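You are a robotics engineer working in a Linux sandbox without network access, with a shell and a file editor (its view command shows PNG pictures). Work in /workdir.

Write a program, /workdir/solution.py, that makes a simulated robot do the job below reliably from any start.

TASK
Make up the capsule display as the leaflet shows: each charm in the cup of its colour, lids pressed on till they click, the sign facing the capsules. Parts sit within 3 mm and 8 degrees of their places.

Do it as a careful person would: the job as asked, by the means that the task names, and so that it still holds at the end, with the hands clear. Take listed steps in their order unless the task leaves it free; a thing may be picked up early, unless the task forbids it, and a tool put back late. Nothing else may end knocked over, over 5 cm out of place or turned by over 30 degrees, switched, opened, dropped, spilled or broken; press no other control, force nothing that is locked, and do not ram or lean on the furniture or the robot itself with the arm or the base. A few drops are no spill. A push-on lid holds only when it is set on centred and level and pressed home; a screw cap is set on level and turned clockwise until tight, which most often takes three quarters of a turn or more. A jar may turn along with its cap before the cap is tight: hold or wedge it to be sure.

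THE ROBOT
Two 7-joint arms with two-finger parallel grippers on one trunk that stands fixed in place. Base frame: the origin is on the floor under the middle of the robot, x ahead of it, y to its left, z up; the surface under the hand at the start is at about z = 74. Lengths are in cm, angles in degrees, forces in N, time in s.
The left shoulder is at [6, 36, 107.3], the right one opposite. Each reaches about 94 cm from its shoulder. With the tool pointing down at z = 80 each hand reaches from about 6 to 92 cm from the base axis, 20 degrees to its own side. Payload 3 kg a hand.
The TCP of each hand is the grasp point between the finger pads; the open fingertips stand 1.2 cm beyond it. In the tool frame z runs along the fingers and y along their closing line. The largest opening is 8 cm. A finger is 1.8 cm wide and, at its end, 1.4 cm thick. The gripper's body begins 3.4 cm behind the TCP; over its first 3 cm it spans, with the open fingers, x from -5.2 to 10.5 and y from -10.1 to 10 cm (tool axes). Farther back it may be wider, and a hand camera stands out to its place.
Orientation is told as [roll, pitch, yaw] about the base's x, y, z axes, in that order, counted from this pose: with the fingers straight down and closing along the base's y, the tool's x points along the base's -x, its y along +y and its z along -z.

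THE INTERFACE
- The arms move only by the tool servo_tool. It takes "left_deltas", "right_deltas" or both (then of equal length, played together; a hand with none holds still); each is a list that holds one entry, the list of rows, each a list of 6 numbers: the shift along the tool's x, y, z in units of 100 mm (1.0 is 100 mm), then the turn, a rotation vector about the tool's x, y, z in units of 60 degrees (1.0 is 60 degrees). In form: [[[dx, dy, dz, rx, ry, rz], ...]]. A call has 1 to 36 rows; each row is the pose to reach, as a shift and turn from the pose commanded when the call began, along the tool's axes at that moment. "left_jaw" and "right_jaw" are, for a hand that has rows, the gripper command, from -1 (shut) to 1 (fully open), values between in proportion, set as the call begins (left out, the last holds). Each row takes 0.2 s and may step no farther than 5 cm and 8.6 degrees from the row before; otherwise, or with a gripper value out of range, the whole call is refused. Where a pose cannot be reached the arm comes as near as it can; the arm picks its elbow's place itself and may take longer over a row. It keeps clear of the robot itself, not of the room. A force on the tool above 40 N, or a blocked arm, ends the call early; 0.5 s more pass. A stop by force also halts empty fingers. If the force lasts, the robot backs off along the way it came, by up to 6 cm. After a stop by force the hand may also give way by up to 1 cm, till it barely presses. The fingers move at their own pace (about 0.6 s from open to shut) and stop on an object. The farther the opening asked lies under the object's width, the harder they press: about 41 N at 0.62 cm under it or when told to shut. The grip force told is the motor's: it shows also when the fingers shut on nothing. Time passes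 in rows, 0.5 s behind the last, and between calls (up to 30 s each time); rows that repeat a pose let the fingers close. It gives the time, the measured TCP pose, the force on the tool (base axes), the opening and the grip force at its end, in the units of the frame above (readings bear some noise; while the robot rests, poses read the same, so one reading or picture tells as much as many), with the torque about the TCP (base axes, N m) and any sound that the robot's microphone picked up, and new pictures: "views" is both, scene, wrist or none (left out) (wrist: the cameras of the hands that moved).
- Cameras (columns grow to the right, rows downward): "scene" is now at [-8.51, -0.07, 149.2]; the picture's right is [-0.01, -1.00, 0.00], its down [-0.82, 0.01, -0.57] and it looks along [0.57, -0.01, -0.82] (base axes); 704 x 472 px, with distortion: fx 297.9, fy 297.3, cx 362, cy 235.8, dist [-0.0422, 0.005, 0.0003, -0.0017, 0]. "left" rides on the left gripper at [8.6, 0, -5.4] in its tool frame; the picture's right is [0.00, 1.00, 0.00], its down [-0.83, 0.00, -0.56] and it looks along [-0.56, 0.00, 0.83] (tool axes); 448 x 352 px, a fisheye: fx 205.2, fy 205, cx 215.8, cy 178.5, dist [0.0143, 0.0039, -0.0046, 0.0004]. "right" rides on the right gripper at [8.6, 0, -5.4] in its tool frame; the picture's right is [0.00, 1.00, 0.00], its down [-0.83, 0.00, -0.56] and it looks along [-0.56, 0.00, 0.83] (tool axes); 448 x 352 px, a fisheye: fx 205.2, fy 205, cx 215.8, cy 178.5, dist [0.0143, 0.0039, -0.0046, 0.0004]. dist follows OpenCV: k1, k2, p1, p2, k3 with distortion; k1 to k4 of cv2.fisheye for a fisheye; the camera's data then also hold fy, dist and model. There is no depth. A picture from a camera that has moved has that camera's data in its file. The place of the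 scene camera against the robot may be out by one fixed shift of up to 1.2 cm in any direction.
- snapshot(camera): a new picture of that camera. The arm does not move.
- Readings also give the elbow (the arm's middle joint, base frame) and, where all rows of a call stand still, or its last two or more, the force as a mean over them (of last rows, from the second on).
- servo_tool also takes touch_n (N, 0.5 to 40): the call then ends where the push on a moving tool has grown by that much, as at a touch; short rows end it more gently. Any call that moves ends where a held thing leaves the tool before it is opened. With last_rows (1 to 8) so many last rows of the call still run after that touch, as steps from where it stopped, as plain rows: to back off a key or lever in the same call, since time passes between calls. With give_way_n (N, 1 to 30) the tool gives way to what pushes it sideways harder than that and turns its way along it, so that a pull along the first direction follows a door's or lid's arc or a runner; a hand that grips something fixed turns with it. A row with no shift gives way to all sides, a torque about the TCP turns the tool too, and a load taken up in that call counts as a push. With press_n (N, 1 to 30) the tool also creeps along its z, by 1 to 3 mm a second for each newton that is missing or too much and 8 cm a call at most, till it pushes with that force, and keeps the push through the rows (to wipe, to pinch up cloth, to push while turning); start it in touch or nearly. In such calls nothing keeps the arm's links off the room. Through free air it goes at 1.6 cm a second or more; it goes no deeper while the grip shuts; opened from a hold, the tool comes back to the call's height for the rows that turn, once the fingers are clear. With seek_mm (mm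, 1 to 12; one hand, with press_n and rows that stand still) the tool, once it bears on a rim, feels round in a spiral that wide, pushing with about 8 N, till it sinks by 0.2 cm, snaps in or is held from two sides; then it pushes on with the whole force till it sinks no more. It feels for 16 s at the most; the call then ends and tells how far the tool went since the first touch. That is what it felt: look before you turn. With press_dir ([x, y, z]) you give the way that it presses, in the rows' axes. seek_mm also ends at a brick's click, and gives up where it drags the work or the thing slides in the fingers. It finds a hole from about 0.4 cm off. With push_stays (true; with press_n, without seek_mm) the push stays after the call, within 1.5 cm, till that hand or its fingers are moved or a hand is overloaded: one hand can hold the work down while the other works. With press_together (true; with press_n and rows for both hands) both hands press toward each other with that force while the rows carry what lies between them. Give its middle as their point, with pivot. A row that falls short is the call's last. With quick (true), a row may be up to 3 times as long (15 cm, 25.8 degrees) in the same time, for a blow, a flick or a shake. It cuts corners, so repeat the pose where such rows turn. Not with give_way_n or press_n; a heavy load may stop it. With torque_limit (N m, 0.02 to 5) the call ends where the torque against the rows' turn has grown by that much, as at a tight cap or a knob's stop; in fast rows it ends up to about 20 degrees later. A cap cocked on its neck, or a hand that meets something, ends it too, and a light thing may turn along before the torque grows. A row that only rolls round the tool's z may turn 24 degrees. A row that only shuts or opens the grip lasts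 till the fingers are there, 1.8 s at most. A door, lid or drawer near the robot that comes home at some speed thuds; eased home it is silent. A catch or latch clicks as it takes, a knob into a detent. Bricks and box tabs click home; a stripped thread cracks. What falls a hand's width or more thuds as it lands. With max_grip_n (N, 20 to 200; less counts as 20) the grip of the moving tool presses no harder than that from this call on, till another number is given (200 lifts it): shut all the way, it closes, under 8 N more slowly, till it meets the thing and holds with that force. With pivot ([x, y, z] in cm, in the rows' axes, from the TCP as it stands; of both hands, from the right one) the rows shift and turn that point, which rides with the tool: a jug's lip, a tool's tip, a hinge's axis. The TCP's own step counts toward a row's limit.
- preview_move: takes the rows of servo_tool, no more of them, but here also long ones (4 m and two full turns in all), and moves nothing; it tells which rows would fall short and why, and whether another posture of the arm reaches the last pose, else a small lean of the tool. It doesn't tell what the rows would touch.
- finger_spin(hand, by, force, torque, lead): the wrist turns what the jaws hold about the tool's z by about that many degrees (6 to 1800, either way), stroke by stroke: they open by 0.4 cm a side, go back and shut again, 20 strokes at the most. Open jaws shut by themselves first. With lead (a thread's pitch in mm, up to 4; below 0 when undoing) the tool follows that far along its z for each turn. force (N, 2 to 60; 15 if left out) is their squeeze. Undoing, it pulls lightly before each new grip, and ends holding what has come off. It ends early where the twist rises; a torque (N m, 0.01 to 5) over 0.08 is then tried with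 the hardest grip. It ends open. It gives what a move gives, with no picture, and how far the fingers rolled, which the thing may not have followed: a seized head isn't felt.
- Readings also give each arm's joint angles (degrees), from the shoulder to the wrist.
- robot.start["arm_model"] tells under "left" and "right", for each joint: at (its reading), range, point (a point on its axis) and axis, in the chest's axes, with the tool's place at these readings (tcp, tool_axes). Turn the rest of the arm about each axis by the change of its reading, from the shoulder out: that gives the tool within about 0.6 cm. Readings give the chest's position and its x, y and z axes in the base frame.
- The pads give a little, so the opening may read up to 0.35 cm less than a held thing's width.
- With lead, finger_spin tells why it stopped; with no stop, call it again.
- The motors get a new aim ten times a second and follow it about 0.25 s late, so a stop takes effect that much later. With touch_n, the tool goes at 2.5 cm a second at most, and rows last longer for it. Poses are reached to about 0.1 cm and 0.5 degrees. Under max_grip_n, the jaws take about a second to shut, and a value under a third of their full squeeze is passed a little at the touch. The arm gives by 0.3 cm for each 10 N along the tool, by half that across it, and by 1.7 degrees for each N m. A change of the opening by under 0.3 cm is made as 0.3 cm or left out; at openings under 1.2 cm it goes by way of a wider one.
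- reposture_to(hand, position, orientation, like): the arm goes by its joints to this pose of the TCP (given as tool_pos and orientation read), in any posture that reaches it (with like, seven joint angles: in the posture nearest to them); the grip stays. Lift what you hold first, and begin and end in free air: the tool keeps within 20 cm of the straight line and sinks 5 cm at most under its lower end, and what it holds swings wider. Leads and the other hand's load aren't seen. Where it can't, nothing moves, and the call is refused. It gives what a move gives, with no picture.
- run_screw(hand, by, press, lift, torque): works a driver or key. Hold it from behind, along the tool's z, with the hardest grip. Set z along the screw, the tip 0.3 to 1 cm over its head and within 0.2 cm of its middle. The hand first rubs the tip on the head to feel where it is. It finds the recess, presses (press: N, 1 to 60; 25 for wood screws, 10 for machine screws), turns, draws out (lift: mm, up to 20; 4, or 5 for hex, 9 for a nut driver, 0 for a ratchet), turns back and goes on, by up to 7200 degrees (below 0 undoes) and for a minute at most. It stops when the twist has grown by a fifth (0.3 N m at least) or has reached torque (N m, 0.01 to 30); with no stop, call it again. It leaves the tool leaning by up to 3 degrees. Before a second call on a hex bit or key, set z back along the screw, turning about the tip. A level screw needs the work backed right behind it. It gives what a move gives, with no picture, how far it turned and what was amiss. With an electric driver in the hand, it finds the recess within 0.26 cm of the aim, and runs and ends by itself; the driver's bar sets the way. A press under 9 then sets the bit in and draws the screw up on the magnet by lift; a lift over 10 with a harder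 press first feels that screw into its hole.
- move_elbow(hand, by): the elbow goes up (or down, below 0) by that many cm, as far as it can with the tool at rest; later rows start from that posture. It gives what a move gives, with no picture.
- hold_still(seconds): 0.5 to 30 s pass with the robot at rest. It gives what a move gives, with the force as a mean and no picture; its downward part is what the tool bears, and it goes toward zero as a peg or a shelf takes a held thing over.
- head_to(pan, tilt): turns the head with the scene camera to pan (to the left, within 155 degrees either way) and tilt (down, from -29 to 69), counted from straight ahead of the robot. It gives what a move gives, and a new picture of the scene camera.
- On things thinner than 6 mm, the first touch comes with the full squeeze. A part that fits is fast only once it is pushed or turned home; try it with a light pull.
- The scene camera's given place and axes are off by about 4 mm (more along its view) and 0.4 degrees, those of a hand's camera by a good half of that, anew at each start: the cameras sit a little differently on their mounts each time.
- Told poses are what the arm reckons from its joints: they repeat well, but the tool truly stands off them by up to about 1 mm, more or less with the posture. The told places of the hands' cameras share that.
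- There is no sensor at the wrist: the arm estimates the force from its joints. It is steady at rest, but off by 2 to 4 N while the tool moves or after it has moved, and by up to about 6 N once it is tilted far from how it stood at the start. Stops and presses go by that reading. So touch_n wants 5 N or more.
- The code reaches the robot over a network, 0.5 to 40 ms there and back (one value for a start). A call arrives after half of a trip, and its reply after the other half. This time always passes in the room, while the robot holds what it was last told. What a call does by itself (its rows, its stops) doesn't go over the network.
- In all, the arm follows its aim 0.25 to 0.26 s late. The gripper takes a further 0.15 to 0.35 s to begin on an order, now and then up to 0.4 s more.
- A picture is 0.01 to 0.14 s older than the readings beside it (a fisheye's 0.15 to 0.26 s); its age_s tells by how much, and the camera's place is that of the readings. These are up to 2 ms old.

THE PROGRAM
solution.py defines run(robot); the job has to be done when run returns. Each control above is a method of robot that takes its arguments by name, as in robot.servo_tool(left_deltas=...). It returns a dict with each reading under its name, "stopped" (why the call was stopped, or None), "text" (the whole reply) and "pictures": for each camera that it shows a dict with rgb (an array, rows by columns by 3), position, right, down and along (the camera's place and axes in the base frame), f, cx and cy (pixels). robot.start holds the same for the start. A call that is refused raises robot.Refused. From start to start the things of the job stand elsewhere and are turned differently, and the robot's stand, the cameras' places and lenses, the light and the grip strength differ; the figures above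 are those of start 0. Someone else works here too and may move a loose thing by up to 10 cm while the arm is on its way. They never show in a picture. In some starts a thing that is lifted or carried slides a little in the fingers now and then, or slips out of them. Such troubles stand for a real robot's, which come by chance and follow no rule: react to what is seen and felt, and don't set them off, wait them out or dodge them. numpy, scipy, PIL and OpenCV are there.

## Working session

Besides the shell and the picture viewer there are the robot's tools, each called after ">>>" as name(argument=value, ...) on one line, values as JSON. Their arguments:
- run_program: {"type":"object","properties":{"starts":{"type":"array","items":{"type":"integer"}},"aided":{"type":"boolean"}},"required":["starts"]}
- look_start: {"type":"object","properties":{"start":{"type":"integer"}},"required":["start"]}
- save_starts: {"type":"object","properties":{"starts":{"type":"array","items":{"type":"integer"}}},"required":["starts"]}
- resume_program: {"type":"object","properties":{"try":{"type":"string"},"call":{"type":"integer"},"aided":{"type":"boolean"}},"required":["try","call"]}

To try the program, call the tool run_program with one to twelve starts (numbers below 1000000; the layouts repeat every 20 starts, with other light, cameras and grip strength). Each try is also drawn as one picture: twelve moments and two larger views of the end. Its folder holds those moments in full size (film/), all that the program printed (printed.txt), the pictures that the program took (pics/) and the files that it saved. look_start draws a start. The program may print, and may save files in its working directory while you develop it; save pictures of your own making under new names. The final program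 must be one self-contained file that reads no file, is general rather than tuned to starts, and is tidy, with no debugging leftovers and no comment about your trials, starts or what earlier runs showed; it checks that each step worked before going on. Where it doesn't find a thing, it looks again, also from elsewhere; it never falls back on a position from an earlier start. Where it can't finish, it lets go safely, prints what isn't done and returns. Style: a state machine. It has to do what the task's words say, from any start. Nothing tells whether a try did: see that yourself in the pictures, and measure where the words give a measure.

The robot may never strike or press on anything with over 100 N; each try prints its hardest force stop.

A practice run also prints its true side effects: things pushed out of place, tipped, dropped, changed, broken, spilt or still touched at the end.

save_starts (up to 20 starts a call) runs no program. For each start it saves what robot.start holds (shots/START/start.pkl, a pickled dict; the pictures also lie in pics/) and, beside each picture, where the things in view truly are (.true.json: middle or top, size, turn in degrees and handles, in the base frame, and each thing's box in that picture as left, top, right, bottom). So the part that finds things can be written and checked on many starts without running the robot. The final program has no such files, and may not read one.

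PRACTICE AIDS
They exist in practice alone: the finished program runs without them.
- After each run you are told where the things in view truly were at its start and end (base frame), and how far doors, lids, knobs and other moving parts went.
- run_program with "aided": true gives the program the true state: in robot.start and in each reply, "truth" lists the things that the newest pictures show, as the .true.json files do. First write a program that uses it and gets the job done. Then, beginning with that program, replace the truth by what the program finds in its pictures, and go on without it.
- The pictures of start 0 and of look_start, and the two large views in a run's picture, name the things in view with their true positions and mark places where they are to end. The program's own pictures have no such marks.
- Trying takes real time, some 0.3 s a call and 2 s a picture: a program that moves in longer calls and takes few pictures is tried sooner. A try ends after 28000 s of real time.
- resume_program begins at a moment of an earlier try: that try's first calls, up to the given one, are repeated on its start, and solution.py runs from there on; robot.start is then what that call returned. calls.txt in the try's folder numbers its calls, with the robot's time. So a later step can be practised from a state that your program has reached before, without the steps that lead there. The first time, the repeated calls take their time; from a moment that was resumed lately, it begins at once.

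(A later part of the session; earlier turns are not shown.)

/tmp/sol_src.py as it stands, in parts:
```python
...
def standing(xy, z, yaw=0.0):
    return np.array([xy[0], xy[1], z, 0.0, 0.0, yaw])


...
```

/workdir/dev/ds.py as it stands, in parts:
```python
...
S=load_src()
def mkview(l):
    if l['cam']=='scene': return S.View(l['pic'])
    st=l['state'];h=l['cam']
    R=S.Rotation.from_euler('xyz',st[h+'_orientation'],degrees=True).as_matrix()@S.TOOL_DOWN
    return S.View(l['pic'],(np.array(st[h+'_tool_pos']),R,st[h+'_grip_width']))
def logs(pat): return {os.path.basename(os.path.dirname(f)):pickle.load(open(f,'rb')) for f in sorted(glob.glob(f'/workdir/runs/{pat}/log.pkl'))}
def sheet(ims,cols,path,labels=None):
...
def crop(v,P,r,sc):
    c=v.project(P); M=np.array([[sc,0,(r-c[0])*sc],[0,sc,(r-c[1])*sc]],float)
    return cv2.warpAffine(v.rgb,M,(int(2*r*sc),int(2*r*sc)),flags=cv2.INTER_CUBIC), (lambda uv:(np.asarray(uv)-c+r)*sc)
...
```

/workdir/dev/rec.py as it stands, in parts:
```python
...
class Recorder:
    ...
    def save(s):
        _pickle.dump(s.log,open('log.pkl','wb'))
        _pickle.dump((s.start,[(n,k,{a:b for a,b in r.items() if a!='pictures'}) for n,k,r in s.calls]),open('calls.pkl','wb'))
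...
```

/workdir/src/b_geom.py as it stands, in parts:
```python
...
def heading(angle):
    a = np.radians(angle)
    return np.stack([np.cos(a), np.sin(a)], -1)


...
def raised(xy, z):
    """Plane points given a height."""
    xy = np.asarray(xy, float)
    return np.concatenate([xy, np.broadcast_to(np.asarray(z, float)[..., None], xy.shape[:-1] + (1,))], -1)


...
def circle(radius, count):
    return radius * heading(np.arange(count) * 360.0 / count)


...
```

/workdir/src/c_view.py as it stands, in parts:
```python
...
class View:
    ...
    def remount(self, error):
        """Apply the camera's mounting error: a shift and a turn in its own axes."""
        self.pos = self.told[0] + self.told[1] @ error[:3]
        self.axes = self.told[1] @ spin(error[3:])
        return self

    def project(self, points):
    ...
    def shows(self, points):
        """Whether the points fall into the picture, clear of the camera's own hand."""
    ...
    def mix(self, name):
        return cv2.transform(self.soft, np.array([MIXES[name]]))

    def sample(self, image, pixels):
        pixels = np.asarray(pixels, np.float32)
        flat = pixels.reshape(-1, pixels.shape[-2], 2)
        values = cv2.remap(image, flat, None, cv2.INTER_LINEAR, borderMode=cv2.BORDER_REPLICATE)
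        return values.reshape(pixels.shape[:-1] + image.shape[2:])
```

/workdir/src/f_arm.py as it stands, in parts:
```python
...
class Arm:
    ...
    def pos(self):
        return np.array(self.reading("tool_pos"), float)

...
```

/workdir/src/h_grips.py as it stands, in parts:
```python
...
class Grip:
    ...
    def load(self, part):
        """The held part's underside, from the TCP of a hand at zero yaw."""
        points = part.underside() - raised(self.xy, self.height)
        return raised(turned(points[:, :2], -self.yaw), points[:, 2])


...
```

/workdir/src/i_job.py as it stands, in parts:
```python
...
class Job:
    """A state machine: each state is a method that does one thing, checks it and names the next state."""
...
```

```bash
cd /workdir; cat src/i_job.py dev/rec.py dev/main.py dev/ds.py
```

```text
# ---------------------------------------------------------------------------- the job
STEPS = [(kind, colour) for kind in ("cup", "charm", "lid") for colour in COLOURS] + [("sign", "teal")]


class Job:
    """A state machine: each state is a method that does one thing, checks it and names the next state."""

    def __init__(self, robot):
        self.robot, self.bench = robot, Bench()
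        readings = dict(robot.start)
        self.arms = [Arm(robot, side, readings) for side in HANDS]
        self.arm = self.step = self.part = self.move = None
        self.head_mount = np.zeros(6)
        self.setbacks = Counter()

    def run(self):
        state = self.survey
        while state:
            DBG('--', state.__name__, self.step)  #DBG
            state = state()

    # ------------------------------------------------------------------------ moving and looking
    def fly(self, xy, yaw, z, floor=CRUISE_Z, pitch=0.0, width=None, without=None):
        """Take the empty working hand to a pose, or as near above it as things allow."""
        arm = self.arm
        shape = np.vstack([hand_shape(w, p) for w, p in ((arm.width, arm.pitch), (width or arm.width, pitch))])
        relief = Relief(self.bench.prisms(without), 1.5)
        z = max(z, float(relief.lowest(shape, xy, yaw)) + CLEAR)
        return arm.travel([xy], yaw, z, relief, shape, floor, 3.0, pitch, width=width)

    def use(self, arm):
        """Make this the working arm, with the other out of its way."""
        for self.arm in self.arms:
            if self.arm is not arm and np.linalg.norm(self.arm.pos - raised(self.arm.home, PARK_Z)) > 2.0:
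                self.fly(self.arm.home, 0.0, PARK_Z, floor=CRUISE_Z if self.bench.top else PARK_Z, width=8.0)
        self.arm = arm

    def head_view(self, pan=None):
        reply = self.robot.snapshot(camera="scene") if pan is None else self.robot.head_to(pan=pan, tilt=52.0)
        return View(reply["pictures"]["scene"]).remount(self.head_mount)

    def look_down(self, xy, z, yaw=None, floor=CRUISE_Z):
        """A picture from straight above a place, at the yaw given or the handiest near it."""
        arm = self.arm
        yaws = (arm.yaw if yaw is None else yaw) + np.arange(-300, 301, 10.0)
        places = xy + LOOK_AHEAD * heading(yaws)
        offset = places - arm.shoulder
        reach = np.linalg.norm(offset, axis=1, keepdims=True)
        within = arm.shoulder + offset / reach * np.clip(reach, *REACH)
        lowest = Relief(self.bench.prisms(), 1.5).lowest(hand_shape(8.0), within, yaws) + CLEAR
        cost = (np.maximum(lowest, z) + 3.0 * np.linalg.norm(places - within, axis=1) + np.abs(yaws - yaws[30]) / 30.0
                + 1000.0 * ~arm.turns_to(within, yaws))
        self.fly(within[cost.argmin()], yaws[cost.argmin()], z, floor, width=8.0)
        return arm.look()

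    def block_solid(self):
        empty = [colour for colour in COLOURS if ("cup", colour) not in self.bench.placed]
        return block_solid(empty, ("sign", "teal") not in self.bench.placed)

    def block_in(self, view, hidden=()):
        """Bring the block's pose up to date from a picture; tell whether it was found there."""
        bench = self.bench
        signs = [part.prism() for part in bench.find("sign", "teal") if part is not self.part]
        clear = view.without([p.corners(0.1) for p in bench.contents() + signs] + list(hidden))
        pose, quality = fit([clear], self.block_solid(), bench.block, (0, 1, 5), (10, 5, 2))
        DBG('block', pose - bench.block, quality)  #DBG
        if quality > 0.6:
            bench.block = pose
        return quality > 0.6

    # ------------------------------------------------------------------------ states
    def survey(self):
        self.use(None)
        for pan in (None, 0.0, -25.0, 25.0):
            view = self.head_view(pan)
            found = spot_block(view)
            if found:
                self.bench.block = standing(found[0], TABLE_Z, found[1])
                self.bench.note_table(view)
                self.bench.note(view)
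                self.first_view = view
                return self.calibrate
        return self.give_up

    def calibrate(self):
        """Learn how each camera sits on its hand from four views of the block, then the head's camera."""
        bench = self.bench
        for arm in self.arms:
            self.use(arm)
            across = wrap(2 * (bench.block[5] + 90.0)) / 2
            across += 0.0 if arm.turns_to(bench.block[:2], across, 25.0) else -math.copysign(60.0, across)
            back = across - math.copysign(180.0, arm.shoulder[1])
            ends = placed(grid((-8.0, 8.0), [0.0], 0.0), bench.block)[:, :2]
            ends = ends[np.argsort(np.linalg.norm(ends - arm.pos[:2], axis=1))]
            views = [self.look_down(end - 2.5 * heading(yaw), CRUISE_Z + lift, yaw)
                     for end, yaw, lift in zip(ends[[0, 1, 1, 0]], (across, across, back, back), (6, 0, 0, 0))]
            rough = fit(views, block_solid((), False), bench.block, (0, 1, 5), (28, 16, 8))[0]
            mounts = np.zeros((2, 6))
            fits = [fit(views, block_solid(), rough + (0, 0, 0, 0, 0, flip), (0, 1, 5), (8, 5, 3, 2), mount)
                    for flip, mount in zip((0, 180), mounts)]
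            best = int(fits[1][1] > fits[0][1])
            DBG('calib', fits, mounts[best])  #DBG
            if fits[best][1] < 0.7:
                return self.give_up
            bench.block, arm.mount = fits[best][0], mounts[best]
            if arm is self.arms[0]:
                fit([self.first_view], block_solid(), bench.block, (), (6, 3, 2), self.head_mount)
                DBG('head', self.head_mount)  #DBG
                bench.loose = []
                bench.note_table(self.first_view)
                bench.note(self.first_view)
            for view in views:
                bench.note(view.remount(arm.mount))
        return self.choose

    def choose(self):
        self.step = next((step for step in STEPS if step not in self.bench.placed), None)
        if self.step is None:
            return self.finish
        return self.locate

    def setback(self, why, then):
        DBG('SETBACK', why)  #DBG
        self.setbacks[self.step] += 1
        return then if self.setbacks[self.step] < 4 else self.give_up

    def measure(self, view, part):
        """Fit a loose part's pose in a picture from above; tell whether it stands there as it should."""
        if part.kind == "charm":
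            pose, quality = measure_charm(view, part.colour, part.xy, part.z)
        elif part.kind == "sign":
            pose, quality = fit([view], SIGN, part.pose, (0, 1, 5), (16, 8, 4, 2))
        else:
            solid = MOUTH if part.kind == "cup" else LID_RING
            pose = fit([view], CUPS[part.colour] if part.kind == "cup" else LID, part.pose, (0, 1), (14, 6))[0]
            pose, quality = fit([view], solid, best_pose(view, solid, pose, [0.0], 0.36), (0, 1), (3, 2))
        DBG('measure', part.kind, pose, quality)  #DBG
        if quality > 0.5:
            part.xy, part.yaw, part.doubt = pose[:2], pose[5], 0.0
        return quality > 0.5

    def locate(self):
        bench = self.bench
        parts = bench.find(*self.step)
        if not parts:
            return self.search
        xy = parts[0].xy
        if not (self.arm and self.arm.reaches(xy, 3.0)):
            self.use(min(self.arms, key=lambda arm: np.linalg.norm(xy - arm.shoulder)))
        if self.step[0] == "sign":
            return self.locate_sign
        view = self.look_down(xy, CRUISE_Z)
        bench.note(view)
        self.part = min(bench.find(*self.step), key=lambda part: np.linalg.norm(part.xy - xy), default=None)
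        if self.part is None or np.linalg.norm(self.part.xy - xy) > 4.0:
            return self.setback("not where it was", self.locate)
        if not self.measure(view, self.part):
            bench.loose.remove(self.part)
            return self.setback("not what it seemed", self.locate)
        return self.plan

    def locate_sign(self):
        sign = self.part = self.bench.find(*self.step)[0]
        view = self.look_down(sign.xy - 7.0 * heading(sign.yaw + 90.0), CRUISE_Z + 2.0, wrap(sign.yaw + 90.0))
        if not self.measure(view, sign):
            return self.setback("sign not there", self.search)
        return self.plan

    def search(self):
        self.use(None)
        self.bench.note(self.head_view())
        return self.setback("search", self.locate)

    def plan(self):
        self.move = plan_move(self.bench, self.arms, self.part, self.step[1])
        if self.move is None:
            return self.give_up
        DBG('move', self.move.arm.side, self.move.pick, self.move.put.yaw, self.move.put.room, self.move.spot)  #DBG
        return self.take

    def take(self):
        part, move, grip, bench = self.part, self.move, self.move.pick.grip, self.bench
        near = move.arm is self.arm
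        self.use(move.arm)
        arm, planned = self.arm, part.pose
        if part.kind != "sign":
            view = self.look_down(part.xy, TABLE_Z + 6.5, move.pick.yaw, floor=TABLE_Z + 6.5 if near else CRUISE_Z)
            if not self.measure(view, part) or np.linalg.norm(part.xy - planned[:2]) > 0.6:
                bench.note(view)
                return self.setback("moved", self.locate)
        if part.kind in ("cup", "lid"):
            part.yaw = planned[5]
        yaw = move.pick.yaw + wrap(part.yaw - planned[5])
        above = part.prism().top + TIP + 1.5
        self.fly(grip.tcp(part.pose)[:2], yaw, above, floor=above, pitch=grip.pitch, width=8.0)
        view = arm.look()
        if part.kind == "sign":
            self.measure(view, part)
            yaw = move.pick.yaw + wrap(part.yaw - planned[5])
        solid = {"cup": CUPS, "charm": CHARMS}.get(part.kind, {}).get(part.colour, LID if part.kind == "lid" else SIGN)
        pose, quality = fit([view], solid, part.pose, (0, 1), (5, 2))
        DBG('confirm', pose - part.pose, quality)  #DBG
        tcp, axes = grip.tcp(part.pose), tool_axes(yaw, grip.pitch)
        arm.go(raised(tcp[:2], arm.aim[0][2]), axes, hold=3, width=grip.width + grip.play)
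        if arm.go(raised(tcp[:2], above), step=3.0) or arm.go(tcp, step=0.5, hold=1, touch_n=7.0):
            arm.shift((0, 0, 4.0))
            return self.setback("touched on the way down", self.locate)
        arm.stay(8, width=0.0, max_grip_n=grip.force)
        DBG('gripped', arm.pos - tcp, arm.width, arm.reading('finger_force'))  #DBG
        if not grip.width - 0.7 < arm.width < grip.width + 0.3:
            arm.stay(4, width=grip.width + grip.play)
            arm.shift((0, 0, 4.0))
            return self.setback("not gripped", self.locate)
        bench.loose.remove(part)
        return self.carry

    def carry(self):
        part, move, grip, bench, arm = self.part, self.move, self.move.pick.grip, self.bench, self.arm
        goal = bench.seat(*self.step) if move.spot is None else move.spot
        load = grip.load(part)
        shape = np.vstack([hand_shape(arm.width, grip.pitch), load])
        xy = move.put.grip.tcp(goal)[:2]
        corners, relief = carrying_line(bench, arm, xy, move.put.yaw, shape, load, bench.prisms())
        z = float(relief.lowest(shape, xy, move.put.yaw)) + CLEAR
        stopped = arm.travel(corners, move.put.yaw, z, relief, shape, 0.0, 1.5, grip.pitch)
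        DBG('carried', corners, z, stopped, arm.width)  #DBG
        if stopped or arm.width < grip.width - 0.8:
            return self.recover
        if move.spot is not None:
            return self.set_down
        return {"cup": self.seat_cup, "charm": self.drop_charm, "lid": self.press_lid, "sign": self.slot_sign}[part.kind]

    def recover(self):
        arm = self.arm
        xy = arm.pos[:2]
        self.bench.loose.append(Part(self.part.kind, self.part.colour, xy, doubt=3.0))
        arm.shift((0, 0, 4.0))
        return self.setback("lost", self.locate)

    def release(self, play=0.8):
        self.arm.stay(5, width=self.move.pick.grip.width + play)
        self.arm.shift((0, 0, 3.0), step=1.5)

    def set_down(self):
        arm, part, move = self.arm, self.part, self.move
        tcp = move.pick.grip.tcp(move.spot)
        arm.go(tcp - (0, 0, 0.05), step=0.5, hold=1, touch_n=6.0)
        self.release(move.pick.grip.play)
        part.xy, part.yaw, part.doubt = move.spot[:2], move.spot[5], 0.5
        self.bench.loose.append(part)
        return self.locate

    def held_points(self):
        arm = self.arm
        load = self.move.pick.grip.load(self.part)
        height = self.part.prism().top - self.part.z
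        return arm.pos + np.vstack([load, load + (0, 0, height)]) @ spin([0, 0, arm.yaw]).T

    def line_up(self):
        """Look at the block again and give the TCP's pose that puts the held part in its place."""
        self.view = self.arm.look()
        before = self.bench.block[5]
        self.block_in(self.view, [self.held_points()])
        yaw = self.move.put.yaw + wrap(self.bench.block[5] - before)
        return self.move.put.grip.tcp(self.bench.seat(*self.step)), tool_axes(yaw)

    def seat_cup(self):
        arm = self.arm
        tcp, axes = self.line_up()
        arm.go(raised(tcp[:2], arm.aim[0][2] - 0.3), axes)
        stopped = arm.go(tcp - (0, 0, 0.15), step=0.4, hold=1, touch_n=6.0)
        DBG('cup down', arm.pos - tcp, stopped, arm.reading('force'))  #DBG
        self.release()
        self.bench.placed.add(self.step)
        return self.choose

    def drop_charm(self):
        arm = self.arm
        tcp, axes = self.line_up()
        tcp[2] = WELL_Z + CUP_H + TIP + 0.1
        arm.go(raised(tcp[:2], arm.aim[0][2] - 0.3), axes)
        stopped = arm.go(tcp, step=0.4, hold=2, touch_n=6.0)
        DBG('charm down', arm.pos - tcp, stopped, arm.reading('force'))  #DBG
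        self.release()
        self.bench.placed.add(self.step)
        self.look_down(tcp[:2], TABLE_Z + 8.0, floor=TABLE_Z + 8.0)
        return self.choose

    def press_lid(self):
        arm = self.arm
        tcp, axes = self.line_up()
        arm.go(raised(tcp[:2], arm.aim[0][2] - 0.2), axes)
        stopped = arm.go(tcp - (0, 0, 0.3), step=0.3, hold=1, touch_n=6.0)
        DBG('lid down', arm.pos - tcp, stopped, arm.reading('force'))  #DBG
        for n in (8, 15, 22, 30):
            arm.stay(5, press_n=n)
            DBG('press', n, arm.pos - tcp, arm.reading('force'), arm.width, arm.readings['text'][:300] if 'click' in arm.readings['text'] else '')  #DBG
        self.release()
        self.bench.placed.add(self.step)
        self.look_down(tcp[:2], TABLE_Z + 9.0, floor=TABLE_Z + 9.0)
        return self.choose

    def slot_sign(self):
        arm = self.arm
        tcp, axes = self.line_up()
        arm.go(raised(tcp[:2], arm.aim[0][2] - 0.3), axes)
        stopped = arm.go(tcp - (0, 0, 0.5), step=0.3, hold=1, touch_n=6.0)
        DBG('sign down', arm.pos - tcp, stopped, arm.reading('force'))  #DBG
        arm.look()
        if arm.pos[2] > tcp[2] + 1.0:
            arm.stay(8, press_n=10, seek_mm=2)
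            DBG('seek', arm.pos - tcp, arm.readings['text'][:400])  #DBG
            arm.look()
        self.release(2.0)
        self.bench.placed.add(self.step)
        return self.choose

    def finish(self):
        self.use(None)

    def give_up(self):
        print("Not done:", [step for step in STEPS if step not in self.bench.placed])
        self.use(None)


# ---- dev only: record calls
import pickle as _pickle, time as _time
class Recorder:
    def __init__(s, robot):
        s._r=robot; s.start=robot.start; s.Refused=robot.Refused; s.log=[]; s.calls=[]; s.tag=''; s.state=dict(robot.start); s.truth=robot.start.get('truth')
    def __getattr__(s,name):
        f=getattr(s._r,name)
        def call(**kw):
            rep=f(**kw)
            s.state.update(rep); s.truth=rep.get('truth',s.truth)
            s.calls.append((name,kw,rep))
            for cam,pic in rep.get('pictures',{}).items():
                s.log.append(dict(tag=s.tag,cam=cam,pic=pic,call=len(s.calls),truth=rep.get('truth'),state={k:v for k,v in s.state.items() if k not in('pictures','arm_model','truth')}))
            return rep
        return call
    def save(s):
        _pickle.dump(s.log,open('log.pkl','wb'))
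        _pickle.dump((s.start,[(n,k,{a:b for a,b in r.items() if a!='pictures'}) for n,k,r in s.calls]),open('calls.pkl','wb'))
def truth_prisms(T,skip=None):
    P=[]
    for t in T:
        if t is skip: continue
        xy=np.array(t['centre'][:2]); top=t['foot_top_z'][1]; n=t['name']
        if 'block' in n: P.append(Prism(xy,top,t['yaw'],BLOCK_HALF))
        elif n=='capsule sign': P+= [Prism(xy,top,t['yaw'],SIGN_HALF),Prism(xy,TABLE_Z+REST_H,t['yaw'],REST_HALF)]
        elif n=='leaflet': P.append(Prism(xy,top,t['yaw'],(21,9.65),rise=LEAFLET_RISE))
        elif 'cup' in n or 'lid' in n: P.append(Prism(xy,top,radius=2.4))
        elif 'charm' in n: P.append(Prism(xy,top,radius=1.4))
    return P


# ---- dev only
np.set_printoptions(precision=2,suppress=True,linewidth=200)
_R=None
def DBG(*a):
    if a[0]=='--': _R.tag=a[1]+' '+str(a[2]); print('--',a[1],a[2],'call',len(_R.calls),'pic',len(_R.log),'t',_R.state.get('time'))
    else: print('   ',*[round(x,2) if isinstance(x,float) else x for x in a])
def run(robot):
    global _R
    _R=Recorder(robot)
    try: Job(_R).run()
    finally: _R.save()
import pickle,glob,sys,os,time
import numpy as np, cv2
def load_src(*names):
    g={}
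    src=''.join(open(f).read() for f in sorted(glob.glob('/workdir/src/*.py')))
    import types
    m=types.ModuleType('sol'); sys.modules['sol']=m
    open('/tmp/sol_src.py','w').write(src)
    exec(compile(src,'/tmp/sol_src.py','exec'),m.__dict__)
    return m
S=load_src()
def mkview(l):
    if l['cam']=='scene': return S.View(l['pic'])
    st=l['state'];h=l['cam']
    R=S.Rotation.from_euler('xyz',st[h+'_orientation'],degrees=True).as_matrix()@S.TOOL_DOWN
    return S.View(l['pic'],(np.array(st[h+'_tool_pos']),R,st[h+'_grip_width']))
def logs(pat): return {os.path.basename(os.path.dirname(f)):pickle.load(open(f,'rb')) for f in sorted(glob.glob(f'/workdir/runs/{pat}/log.pkl'))}
def sheet(ims,cols,path,labels=None):
    h=max(i.shape[0] for i in ims);w=max(i.shape[1] for i in ims); out=[]
    for k,i in enumerate(ims):
        if i.ndim==2: i=np.dstack([i]*3)
        o=np.zeros((h,w,3),np.uint8); o[:i.shape[0],:i.shape[1]]=np.clip(i,0,255)
        if labels: cv2.putText(o,str(labels[k]),(3,14),0,0.45,(255,0,0),1)
        out.append(o)
    while len(out)%cols: out.append(out[0]*0)
    cv2.imwrite(path,np.vstack([np.hstack(out[k:k+cols]) for k in range(0,len(out),cols)])[...,::-1])
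def crop(v,P,r,sc):
    c=v.project(P); M=np.array([[sc,0,(r-c[0])*sc],[0,sc,(r-c[1])*sc]],float)
    return cv2.warpAffine(v.rgb,M,(int(2*r*sc),int(2*r*sc)),flags=cv2.INTER_CUBIC), (lambda uv:(np.asarray(uv)-c+r)*sc)
def starts():
    out={}
    for s in range(20):
        st=pickle.load(open(f'/workdir/shots/{s}/start.pkl','rb'))
        import json
        f=glob.glob(f'/workdir/shots/{s}/**/*scene*.true.json',recursive=True)[0]
        T=json.load(open(f)); out[s]=(st,T)
    return out
def draw(v,im,P,col,closed=True,sc=1,off=(0,0)):
    cv2.polylines(im,[np.rint(((v.project(P)-off)+0.5)*sc*8-4).astype(np.int32)],closed,col,1,cv2.LINE_AA,3)
def calib(log,hand,verbose=False):
    ls=[l for l in log if l['cam']==hand and l['tag'] in('block','high')]; vs=[mkview(l) for l in ls]
    tb=[t for t in log[0]['truth'] if 'block' in t['name']][0]
    m=np.zeros(6); pose=S.standing(np.array(tb['centre'][:2])+[0.5,-0.5],74,tb['yaw']+1)
    pose,q=S.fit(vs,S.block_solid(),pose,(0,1,5),(20,12))
    pose,q=S.fit(vs,S.block_solid(),pose,(0,1,5),(10,6,3,2),mount=m)
    return m,pose,q,vs,tb
def overlay(v,solid,pose,sc=2,reach=2,box=None):
    im=cv2.resize(np.clip(v.rgb*(150/np.median(v.rgb)),0,255).astype(np.uint8),None,fx=sc,fy=sc,interpolation=cv2.INTER_CUBIC)
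    e=S.trace(v,solid,pose,reach); uv=v.project(S.placed(e[:,:3],pose)); d=e[:,5]-(uv*e[:,3:5]).sum(1)
    for p,n,dd,w in zip(uv,e[:,3:5],d,e[:,6]):
        cv2.circle(im,tuple(np.rint(((p+.5)*sc-.5)*4).astype(int)),3,(255,0,0) if abs(dd)>0.9 else (0,0,0) if w<0.2 else (0,255,255),-1,cv2.LINE_AA,2)
    if box:
        c=v.project(S.placed(solid.rings.mean((0,1)),pose))*sc; M=np.array([[1,0,box*sc-c[0]],[0,1,box*sc-c[1]]])
        im=cv2.warpAffine(im,np.rint(M),(2*box*sc,2*box*sc))
    return im
```

```bash
cd /workdir; python - <<'E'
s=open('dev/main.py').read()
s='''

# ---- dev only
np.set_printoptions(precision=2,suppress=True,linewidth=200)
_R=None; _F=None
def DBG(*a):
    if a[0]=='--': _R.tag=a[1]+' '+str(a[2]); print('--',a[1],a[2],'call',len(_R.calls),'pic',len(_R.log),'t',_R.state.get('time'),file=_F)
    else: print('   ',*[round(x,2) if isinstance(x,float) else x for x in a],file=_F)
    _F.flush()
def run(robot):
    global _R,_F
    _F=open('debug.txt','w')
    _R=Recorder(robot)
    try: Job(_R).run()
    finally: _R.save(); _F.close()
'''
open('dev/main.py','w').write(s)
E
ls runs/009_start2 runs/009_start2/film | head -60; cat survey.txt | head -50; nproc; free -g
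```

```text
runs/009_start2:
calls.pkl
calls.txt
film
film.png
log.pkl
pics
printed.txt
solution.py

runs/009_start2/film:
00_0s.png
01_24s.png
02_53s.png
03_88s.png
04_107s.png
05_135s.png
06_164s.png
07_209s.png
08_248s.png
09_311s.png
10_376s.png
11_460s.png
== 0 [53.1, 29.64, 107.74] [64.03, -12.35, 103.77] [-0.5, 55.6] (472, 704, 3) (352, 448, 3) 205.2 fisheye
    bead cluster keyring [89.9, -35.0, 104.3] [4.9, 12.7, 2.8] -96.0 90 [98.0, 110.7] 
    bear charm [42.5, 12.1, 74.6] [2.0, 2.1, 1.3] -138.0 0 [74.0, 75.3] 
    capsule cup [30.6, 19.3, 75.3] [4.7, 4.7, 2.7] 88.0 0 [74.0, 76.7] 
    capsule cup [31.1, 11.8, 75.3] [4.7, 4.7, 2.7] 173.0 0 [74.0, 76.7] 
    capsule cup [43.9, 34.6, 75.3] [4.7, 4.7, 2.7] -32.0 0 [74.0, 76.7] 
    capsule cup [61.6, 35.0, 75.3] [4.7, 4.7, 2.7] 69.0 0 [74.0, 76.7] 
    capsule display block [53.0, 15.2, 75.2] [28.4, 11.2, 2.5] -90.0 0 [74.0, 76.5] 
    capsule lid [27.7, -20.2, 75.3] [4.8, 4.8, 2.6] -53.0 0 [74.0, 76.6] 
    capsule lid [28.5, 2.4, 75.3] [4.8, 4.8, 2.6] 81.0 0 [74.0, 76.6] 
    capsule lid [39.3, 6.0, 75.3] [4.8, 4.8, 2.6] -5.0 0 [74.0, 76.6] 
    capsule lid [51.1, -6.4, 75.3] [4.8, 4.8, 2.6] 112.0 0 [74.0, 76.6] 
    capsule sign [42.9, -17.1, 78.8] [10.0, 0.3, 8.5] -65.0 0 [74.6, 83.1] 
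    dice charm [61.5, 13.3, 74.8] [1.7, 1.7, 1.7] -133.0 0 [74.0, 75.7] 
    heart charm [37.2, -6.4, 74.6] [2.4, 2.2, 1.3] 31.0 0 [74.0, 75.3] 
    leaflet [76.1, 8.3, 87.3] [42.0, 19.3, 26.5] -90.0 0 [74.0, 100.5] 
    star charm [43.1, -4.2, 74.6] [2.4, 2.3, 1.3] 62.0 0 [74.0, 75.3] 
== 1 [64.42, 24.46, 103.68] [59.13, -29.08, 101.14] [2.9, 54.3] (472, 704, 3) (352, 448, 3) 205.2 fisheye
    bead loop [89.9, 29.5, 104.1] [5.0, 13.2, 1.3] -86.0 90 [97.4, 110.7] 
    bear charm [53.6, 36.3, 74.6] [2.0, 2.1, 1.3] 177.0 0 [74.0, 75.3] 
    capsule cup [36.8, -5.8, 75.3] [4.7, 4.7, 2.7] 152.0 0 [74.0, 76.7] 
    capsule cup [38.0, 27.3, 75.3] [4.7, 4.7, 2.7] -179.0 0 [74.0, 76.7] 
    capsule cup [55.5, 24.4, 75.3] [4.7, 4.7, 2.7] 69.0 0 [74.0, 76.7] 
    capsule cup [60.5, 33.5, 75.3] [4.7, 4.7, 2.7] 122.0 0 [74.0, 76.7] 
    capsule display block [48.4, 5.6, 75.2] [28.4, 11.2, 2.5] -91.0 0 [74.0, 76.5] 
    capsule lid [29.2, -24.9, 75.3] [4.8, 4.8, 2.6] 171.0 0 [74.0, 76.6] 
    capsule lid [39.1, -15.4, 75.3] [4.8, 4.8, 2.6] -92.0 0 [74.0, 76.6] 
    capsule lid [40.5, -25.9, 75.3] [4.8, 4.8, 2.6] 87.0 0 [74.0, 76.6] 
    capsule lid [59.3, -11.7, 75.3] [4.8, 4.8, 2.6] -105.0 0 [74.0, 76.6] 
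    capsule sign [49.8, -22.9, 78.8] [10.0, 0.3, 8.5] -74.0 0 [74.6, 83.1] 
    dice charm [32.0, -17.4, 74.8] [1.7, 1.7, 1.7] -58.0 0 [74.0, 75.7] 
    heart charm [29.7, -2.0, 74.6] [2.4, 2.2, 1.3] 28.0 0 [74.0, 75.3] 
    sign rest [49.8, -22.9, 75.1] [8.0, 5.0, 2.2] -74.0 0 [74.0, 76.2] 
    star charm [36.7, 4.4, 74.6] [2.4, 2.3, 1.3] 123.0 0 [74.0, 75.3] 
== 2 [58.74, 35.27, 106.14] [51.73, -21.52, 106.1] [4.9, 54.0] (472, 704, 3) (352, 448, 3) 205.2 fisheye
    bear charm [36.8, 28.7, 74.6] [2.0, 2.1, 1.3] 13.0 0 [74.0, 75.3] 
    capsule cup [31.3, 19.6, 75.3] [4.7, 4.7, 2.7] 106.0 0 [74.0, 76.7] 
    capsule cup [32.6, 42.1, 75.3] [4.7, 4.7, 2.7] 158.0 0 [74.0, 76.7] 
    capsule cup [39.8, 12.9, 75.3] [4.7, 4.7, 2.7] 67.0 0 [74.0, 76.7] 
    capsule cup [42.0, 34.7, 75.3] [4.7, 4.7, 2.7] -91.0 0 [74.0, 76.7] 
    capsule display block [55.2, 9.9, 75.2] [28.4, 11.2, 2.5] 92.0 0 [74.0, 76.5] 
    capsule lid [34.2, -10.1, 75.3] [4.8, 4.8, 2.6] 177.0 0 [74.0, 76.6] 
    capsule lid [37.2, -26.4, 75.3] [4.8, 4.8, 2.6] 108.0 0 [74.0, 76.6] 
    capsule lid [40.2, -0.7, 75.3] [4.8, 4.8, 2.6] -60.0 0 [74.0, 76.6] 
    capsule lid [41.6, -17.9, 75.3] [4.8, 4.8, 2.6] -59.0 0 [74.0, 76.6] 
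    capsule sign [57.8, -11.5, 78.8] [10.0, 0.3, 8.5] -60.0 0 [74.6, 83.1] 
    cracked bead [56.1, 46.6, 75.6] [1.4, 1.4, 1.4] -95.0 0 [74.9, 76.3] 
    dice charm [38.2, 5.2, 74.8] [1.7, 1.7, 1.7] 172.0 0 [74.0, 75.7] 
    heart charm [38.4, 19.8, 74.6] [2.4, 2.2, 1.3] 26.0 0 [74.0, 75.3] 
    sign rest [57.8, -11.5, 75.1] [8.0, 5.0, 2.2] -60.0 0 [74.0, 76.2] 
2
               total        used        free      shared  buff/cache   available
Mem:               3           0           3           0           0           3
Swap:              0           0           0
```

View /workdir/start0/pics/000_scene.png

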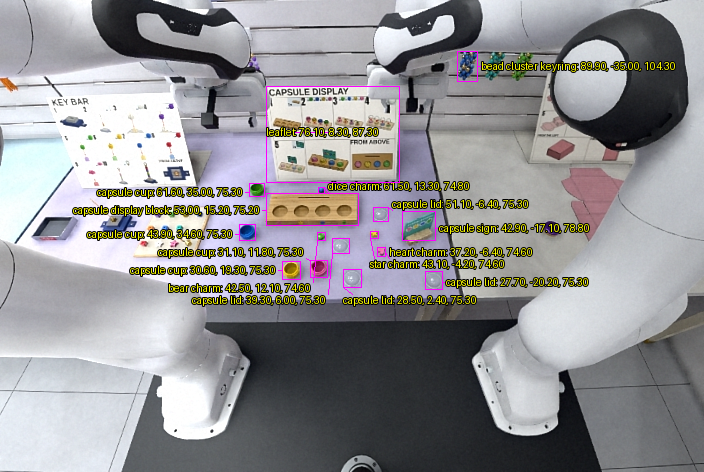

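```bash
cd /workdir; grep -n -A3 "lid" runs/009_start2/printed.txt | grep -E "^[0-9]+.(--|    measure|    SETB|    confirm)" | head -70; cat > dev/t_lid.py <<'E'
from ds import *
import re
L=logs('009_start[12]')
def mounts(name):
    txt=open(f'/workdir/runs/{name}/printed.txt').read()
    ms=re.findall(r'calib .*\] \[([-0-9. e]+)\]',txt)
    return dict(zip(('left','right'),[np.array(m.split(),float) for m in ms]))
ims=[];lab=[]
for name,log in L.items():
    M=mounts(name); T0=log[0]['truth']
    for k,l in enumerate(log):
        if l['cam']!='scene' and "'lid'" in l['tag'] and l['tag'].split()[0] in('locate','take'):
            v=mkview(l).remount(M[l['cam']])
            lids=[t for t in l['truth'] if 'lid' in t['name']]
            if not lids: continue
            t=min(lids,key=lambda t:np.linalg.norm(np.array(t['centre'][:2])-v.pos[:2]))
            if np.linalg.norm(np.array(t['centre'][:2])-v.pos[:2])>3: continue
            pose=S.standing(t['centre'][:2],74)
            im,f=crop(v,np.r_[t['centre'][:2],75],50,3)
            ims.append(np.clip((im.astype(float)-np.median(im))*2.5+128,0,255)); lab.append(f'{name[4:]} {k} z{v.pos[2]:.0f}')
print(len(ims)); sheet(ims[:15],5,'/workdir/v/lid.png',lab)
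E
cd dev; python t_lid.py
```

```text
131:-- locate ('lid', 'pink') call 174 pic 49 t 340.1
132:    measure lid [40.22 -0.74 74.    0.    0.    0.  ] 0.68
133:-- plan ('lid', 'pink') call 176 pic 50 t 343.5
135:-- take ('lid', 'pink') call 176 pic 50 t 343.5
136:    measure lid [40.28 -0.73 74.    0.    0.    0.  ] 0.63
137-    confirm [0.04 0.1  0.   0.   0.   0.  ] 0.83
139:-- carry ('lid', 'pink') call 185 pic 52 t 365.9
141:-- press_lid ('lid', 'pink') call 186 pic 52 t 370.2
148:-- choose ('lid', 'pink') call 197 pic 54 t 384.8
149:-- locate ('lid', 'yellow') call 197 pic 54 t 384.8
150:    measure lid [26.14 13.79 74.    0.    0.    0.  ] 0.1
151-    SETBACK not what it seemed
152:-- locate ('lid', 'yellow') call 199 pic 55 t 388.8
153:    measure lid [ 41.55 -17.93  74.     0.     0.     0.  ] 0.87
154:-- plan ('lid', 'yellow') call 201 pic 56 t 392.9
156:-- take ('lid', 'yellow') call 201 pic 56 t 392.9
157:    measure lid [ 41.63 -17.91  74.     0.     0.     0.  ] 0.85
158-    confirm [0.06 0.01 0.   0.   0.   0.  ] 0.67
160:-- carry ('lid', 'yellow') call 210 pic 58 t 414.3
162:-- press_lid ('lid', 'yellow') call 211 pic 58 t 420.9
169:-- choose ('lid', 'yellow') call 222 pic 60 t 435.4
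170:-- locate ('lid', 'blue') call 222 pic 60 t 435.4
171:    measure lid [ 34.24 -10.19  74.     0.     0.     0.  ] 0.82
172:-- plan ('lid', 'blue') call 224 pic 61 t 439.0
174:-- take ('lid', 'blue') call 224 pic 61 t 439.0
175:    measure lid [ 34.26 -10.    74.     0.     0.     0.  ] 0.37
176-    SETBACK moved
177:-- locate ('lid', 'blue') call 226 pic 62 t 444.3
178:    measure lid [ 34.23 -10.02  74.     0.     0.     0.  ] 0.52
179:-- plan ('lid', 'blue') call 228 pic 63 t 446.5
181:-- take ('lid', 'blue') call 228 pic 63 t 446.5
182:    measure lid [ 34.28 -10.    74.     0.     0.     0.  ] 0.33
183-    SETBACK moved
184:-- locate ('lid', 'blue') call 230 pic 64 t 448.7
185:    measure lid [34.23 -9.99 74.    0.    0.    0.  ] 0.47
186-    SETBACK not what it seemed
187:-- locate ('lid', 'blue') call 232 pic 65 t 450.8
188:    measure lid [27.07 -4.15 74.    0.    0.    0.  ] 0.12
189-    SETBACK not what it seemed
190:-- give_up ('lid', 'blue') call 234 pic 66 t 453.5
14
```

View /workdir/v/lid.png

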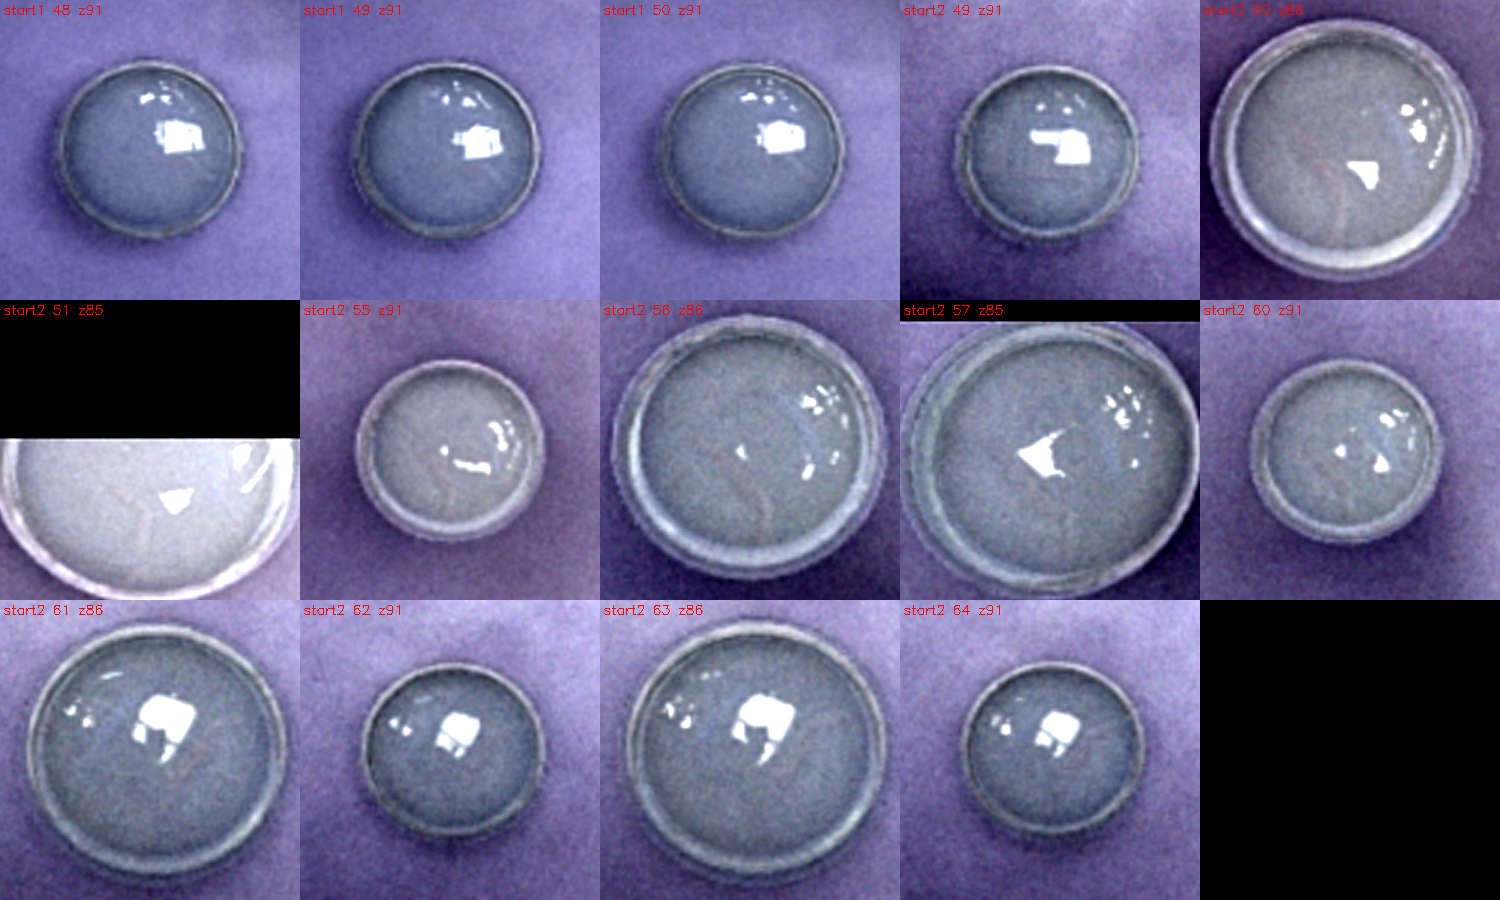

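```bash
cd /workdir/dev; python - <<'E'
import pickle
m=pickle.load(open('mounts.pkl','rb')); print(m.keys()); print(list(m.values())[0])
from ds import *
for n,log in logs('00[578]_*').items(): print(n,[ (l['tag'],l['cam']) for l in log if 'lid' in l['tag']])
E
```

```text
dict_keys([('007_start25', 'left'), ('007_start25', 'right'), ('008_start18', 'left'), ('008_start18', 'right'), ('008_start36', 'left'), ('008_start36', 'right'), ('008_start43', 'left'), ('008_start43', 'right'), ('008_start51', 'left'), ('008_start51', 'right'), ('008_start64', 'left'), ('008_start64', 'right'), ('008_start9', 'left'), ('008_start9', 'right')])
[-0.12453583  0.07362733 -0.12490076  0.15767392  0.079353    0.26477893]
005_start0 [('overlid', 'right'), ('heldlid', 'right'), ('overlid', 'right'), ('heldlid', 'right'), ('overlid', 'right'), ('heldlid', 'right'), ('overlid', 'right'), ('heldlid', 'right')]
007_start25 [('nadir capsule lid', 'right'), ('pre capsule lid', 'right'), ('nadir capsule lid', 'right'), ('pre capsule lid', 'right'), ('nadir capsule lid', 'right'), ('pre capsule lid', 'right'), ('nadir capsule lid', 'right'), ('pre capsule lid', 'right')]
008_start18 [('nadir capsule lid', 'right'), ('pre capsule lid', 'right'), ('nadir capsule lid', 'right'), ('pre capsule lid', 'right'), ('nadir capsule lid', 'right'), ('pre capsule lid', 'right'), ('nadir capsule lid', 'right'), ('pre capsule lid', 'right')]
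008_start36 [('nadir capsule lid', 'right'), ('pre capsule lid', 'right'), ('nadir capsule lid', 'right'), ('pre capsule lid', 'right'), ('nadir capsule lid', 'right'), ('pre capsule lid', 'right'), ('nadir capsule lid', 'right'), ('pre capsule lid', 'right')]
008_start43 [('nadir capsule lid', 'right'), ('pre capsule lid', 'right'), ('nadir capsule lid', 'right'), ('pre capsule lid', 'right'), ('nadir capsule lid', 'right'), ('pre capsule lid', 'right'), ('nadir capsule lid', 'right'), ('pre capsule lid', 'right')]
008_start51 [('nadir capsule lid', 'right'), ('pre capsule lid', 'right'), ('nadir capsule lid', 'right'), ('pre capsule lid', 'right'), ('nadir capsule lid', 'right'), ('pre capsule lid', 'right'), ('nadir capsule lid', 'right'), ('pre capsule lid', 'right')]
008_start64 [('nadir capsule lid', 'right'), ('pre capsule lid', 'right'), ('nadir capsule lid', 'right'), ('pre capsule lid', 'right'), ('nadir capsule lid', 'right'), ('pre capsule lid', 'right'), ('nadir capsule lid', 'right'), ('pre capsule lid', 'right')]
008_start9 [('nadir capsule lid', 'right'), ('pre capsule lid', 'right'), ('nadir capsule lid', 'right'), ('pre capsule lid', 'right'), ('nadir capsule lid', 'right'), ('pre capsule lid', 'right'), ('nadir capsule lid', 'right'), ('pre capsule lid', 'right')]
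```

```bash
cd /workdir/dev; cat >> ds.py <<'E'
import re
def mounts(name):
    M=pickle.load(open('/workdir/dev/mounts.pkl','rb'))
    if (name,'left') in M: return {h:M[name,h] for h in('left','right')}
    f=f'/workdir/runs/{name}/debug.txt'
    txt=open(f if os.path.exists(f) else f'/workdir/runs/{name}/printed.txt').read()
    ms=re.findall(r'calib .*\] \[([-0-9. e]+)\]',txt)
    return dict(zip(('left','right'),[np.array(m.split(),float) for m in ms]))
def nadirs(pat,word,far=2.5):
    "views with a thing whose name holds word (on the table) nearly under the camera"
    out=[]
    for f in sorted(glob.glob(f'/workdir/runs/{pat}/log.pkl')):
        name=f.split('/')[-2]; log=pickle.load(open(f,'rb')); M=mounts(name)
        for k,l in enumerate(log):
            if l['cam']=='scene' or not l['truth'] or l['cam'] not in M: continue
            for t in l['truth']:
                if word in t['name'] and t['foot_top_z'][0]<74.1 and np.linalg.norm(np.array(t['centre'][:2])-l['pic']['position'][:2])<far and l['pic']['position'][2]<94:
                    v=mkview(l).remount(M[l['cam']])
                    if v.shows(S.raised(t['centre'][:2]+S.circle(2.6,12),75)).all(): out.append((f'{name[4:]}:{k}',v,t))
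    return out
E
cat > t_lid.py <<'E'
from ds import *
D=nadirs('00[789]_*','lid'); print(len(D))
rs=np.arange(1.6,3.0,0.02); an=np.arange(0,360,4.0)
ims=[];lab=[]
for n,v,t in D[::2]:
    P=S.raised(np.array(t['centre'][:2])+rs[:,None,None]*S.heading(an)[None],74.6)
    uv=v.project(P); a=v.sample(v.mix('bright'),uv); b=v.sample(v.mix('clear'),uv)
    a=(a-np.median(a))*3+128; b=(b-np.median(b))*4+128
    ims.append(cv2.resize(np.hstack([a,b]),None,fx=1.6,fy=2)); lab.append(n+f' z{v.pos[2]:.0f}')
sheet(ims[:35],5,'/workdir/v/lid.png',lab)
E
python t_lid.py
```

```text
32
```

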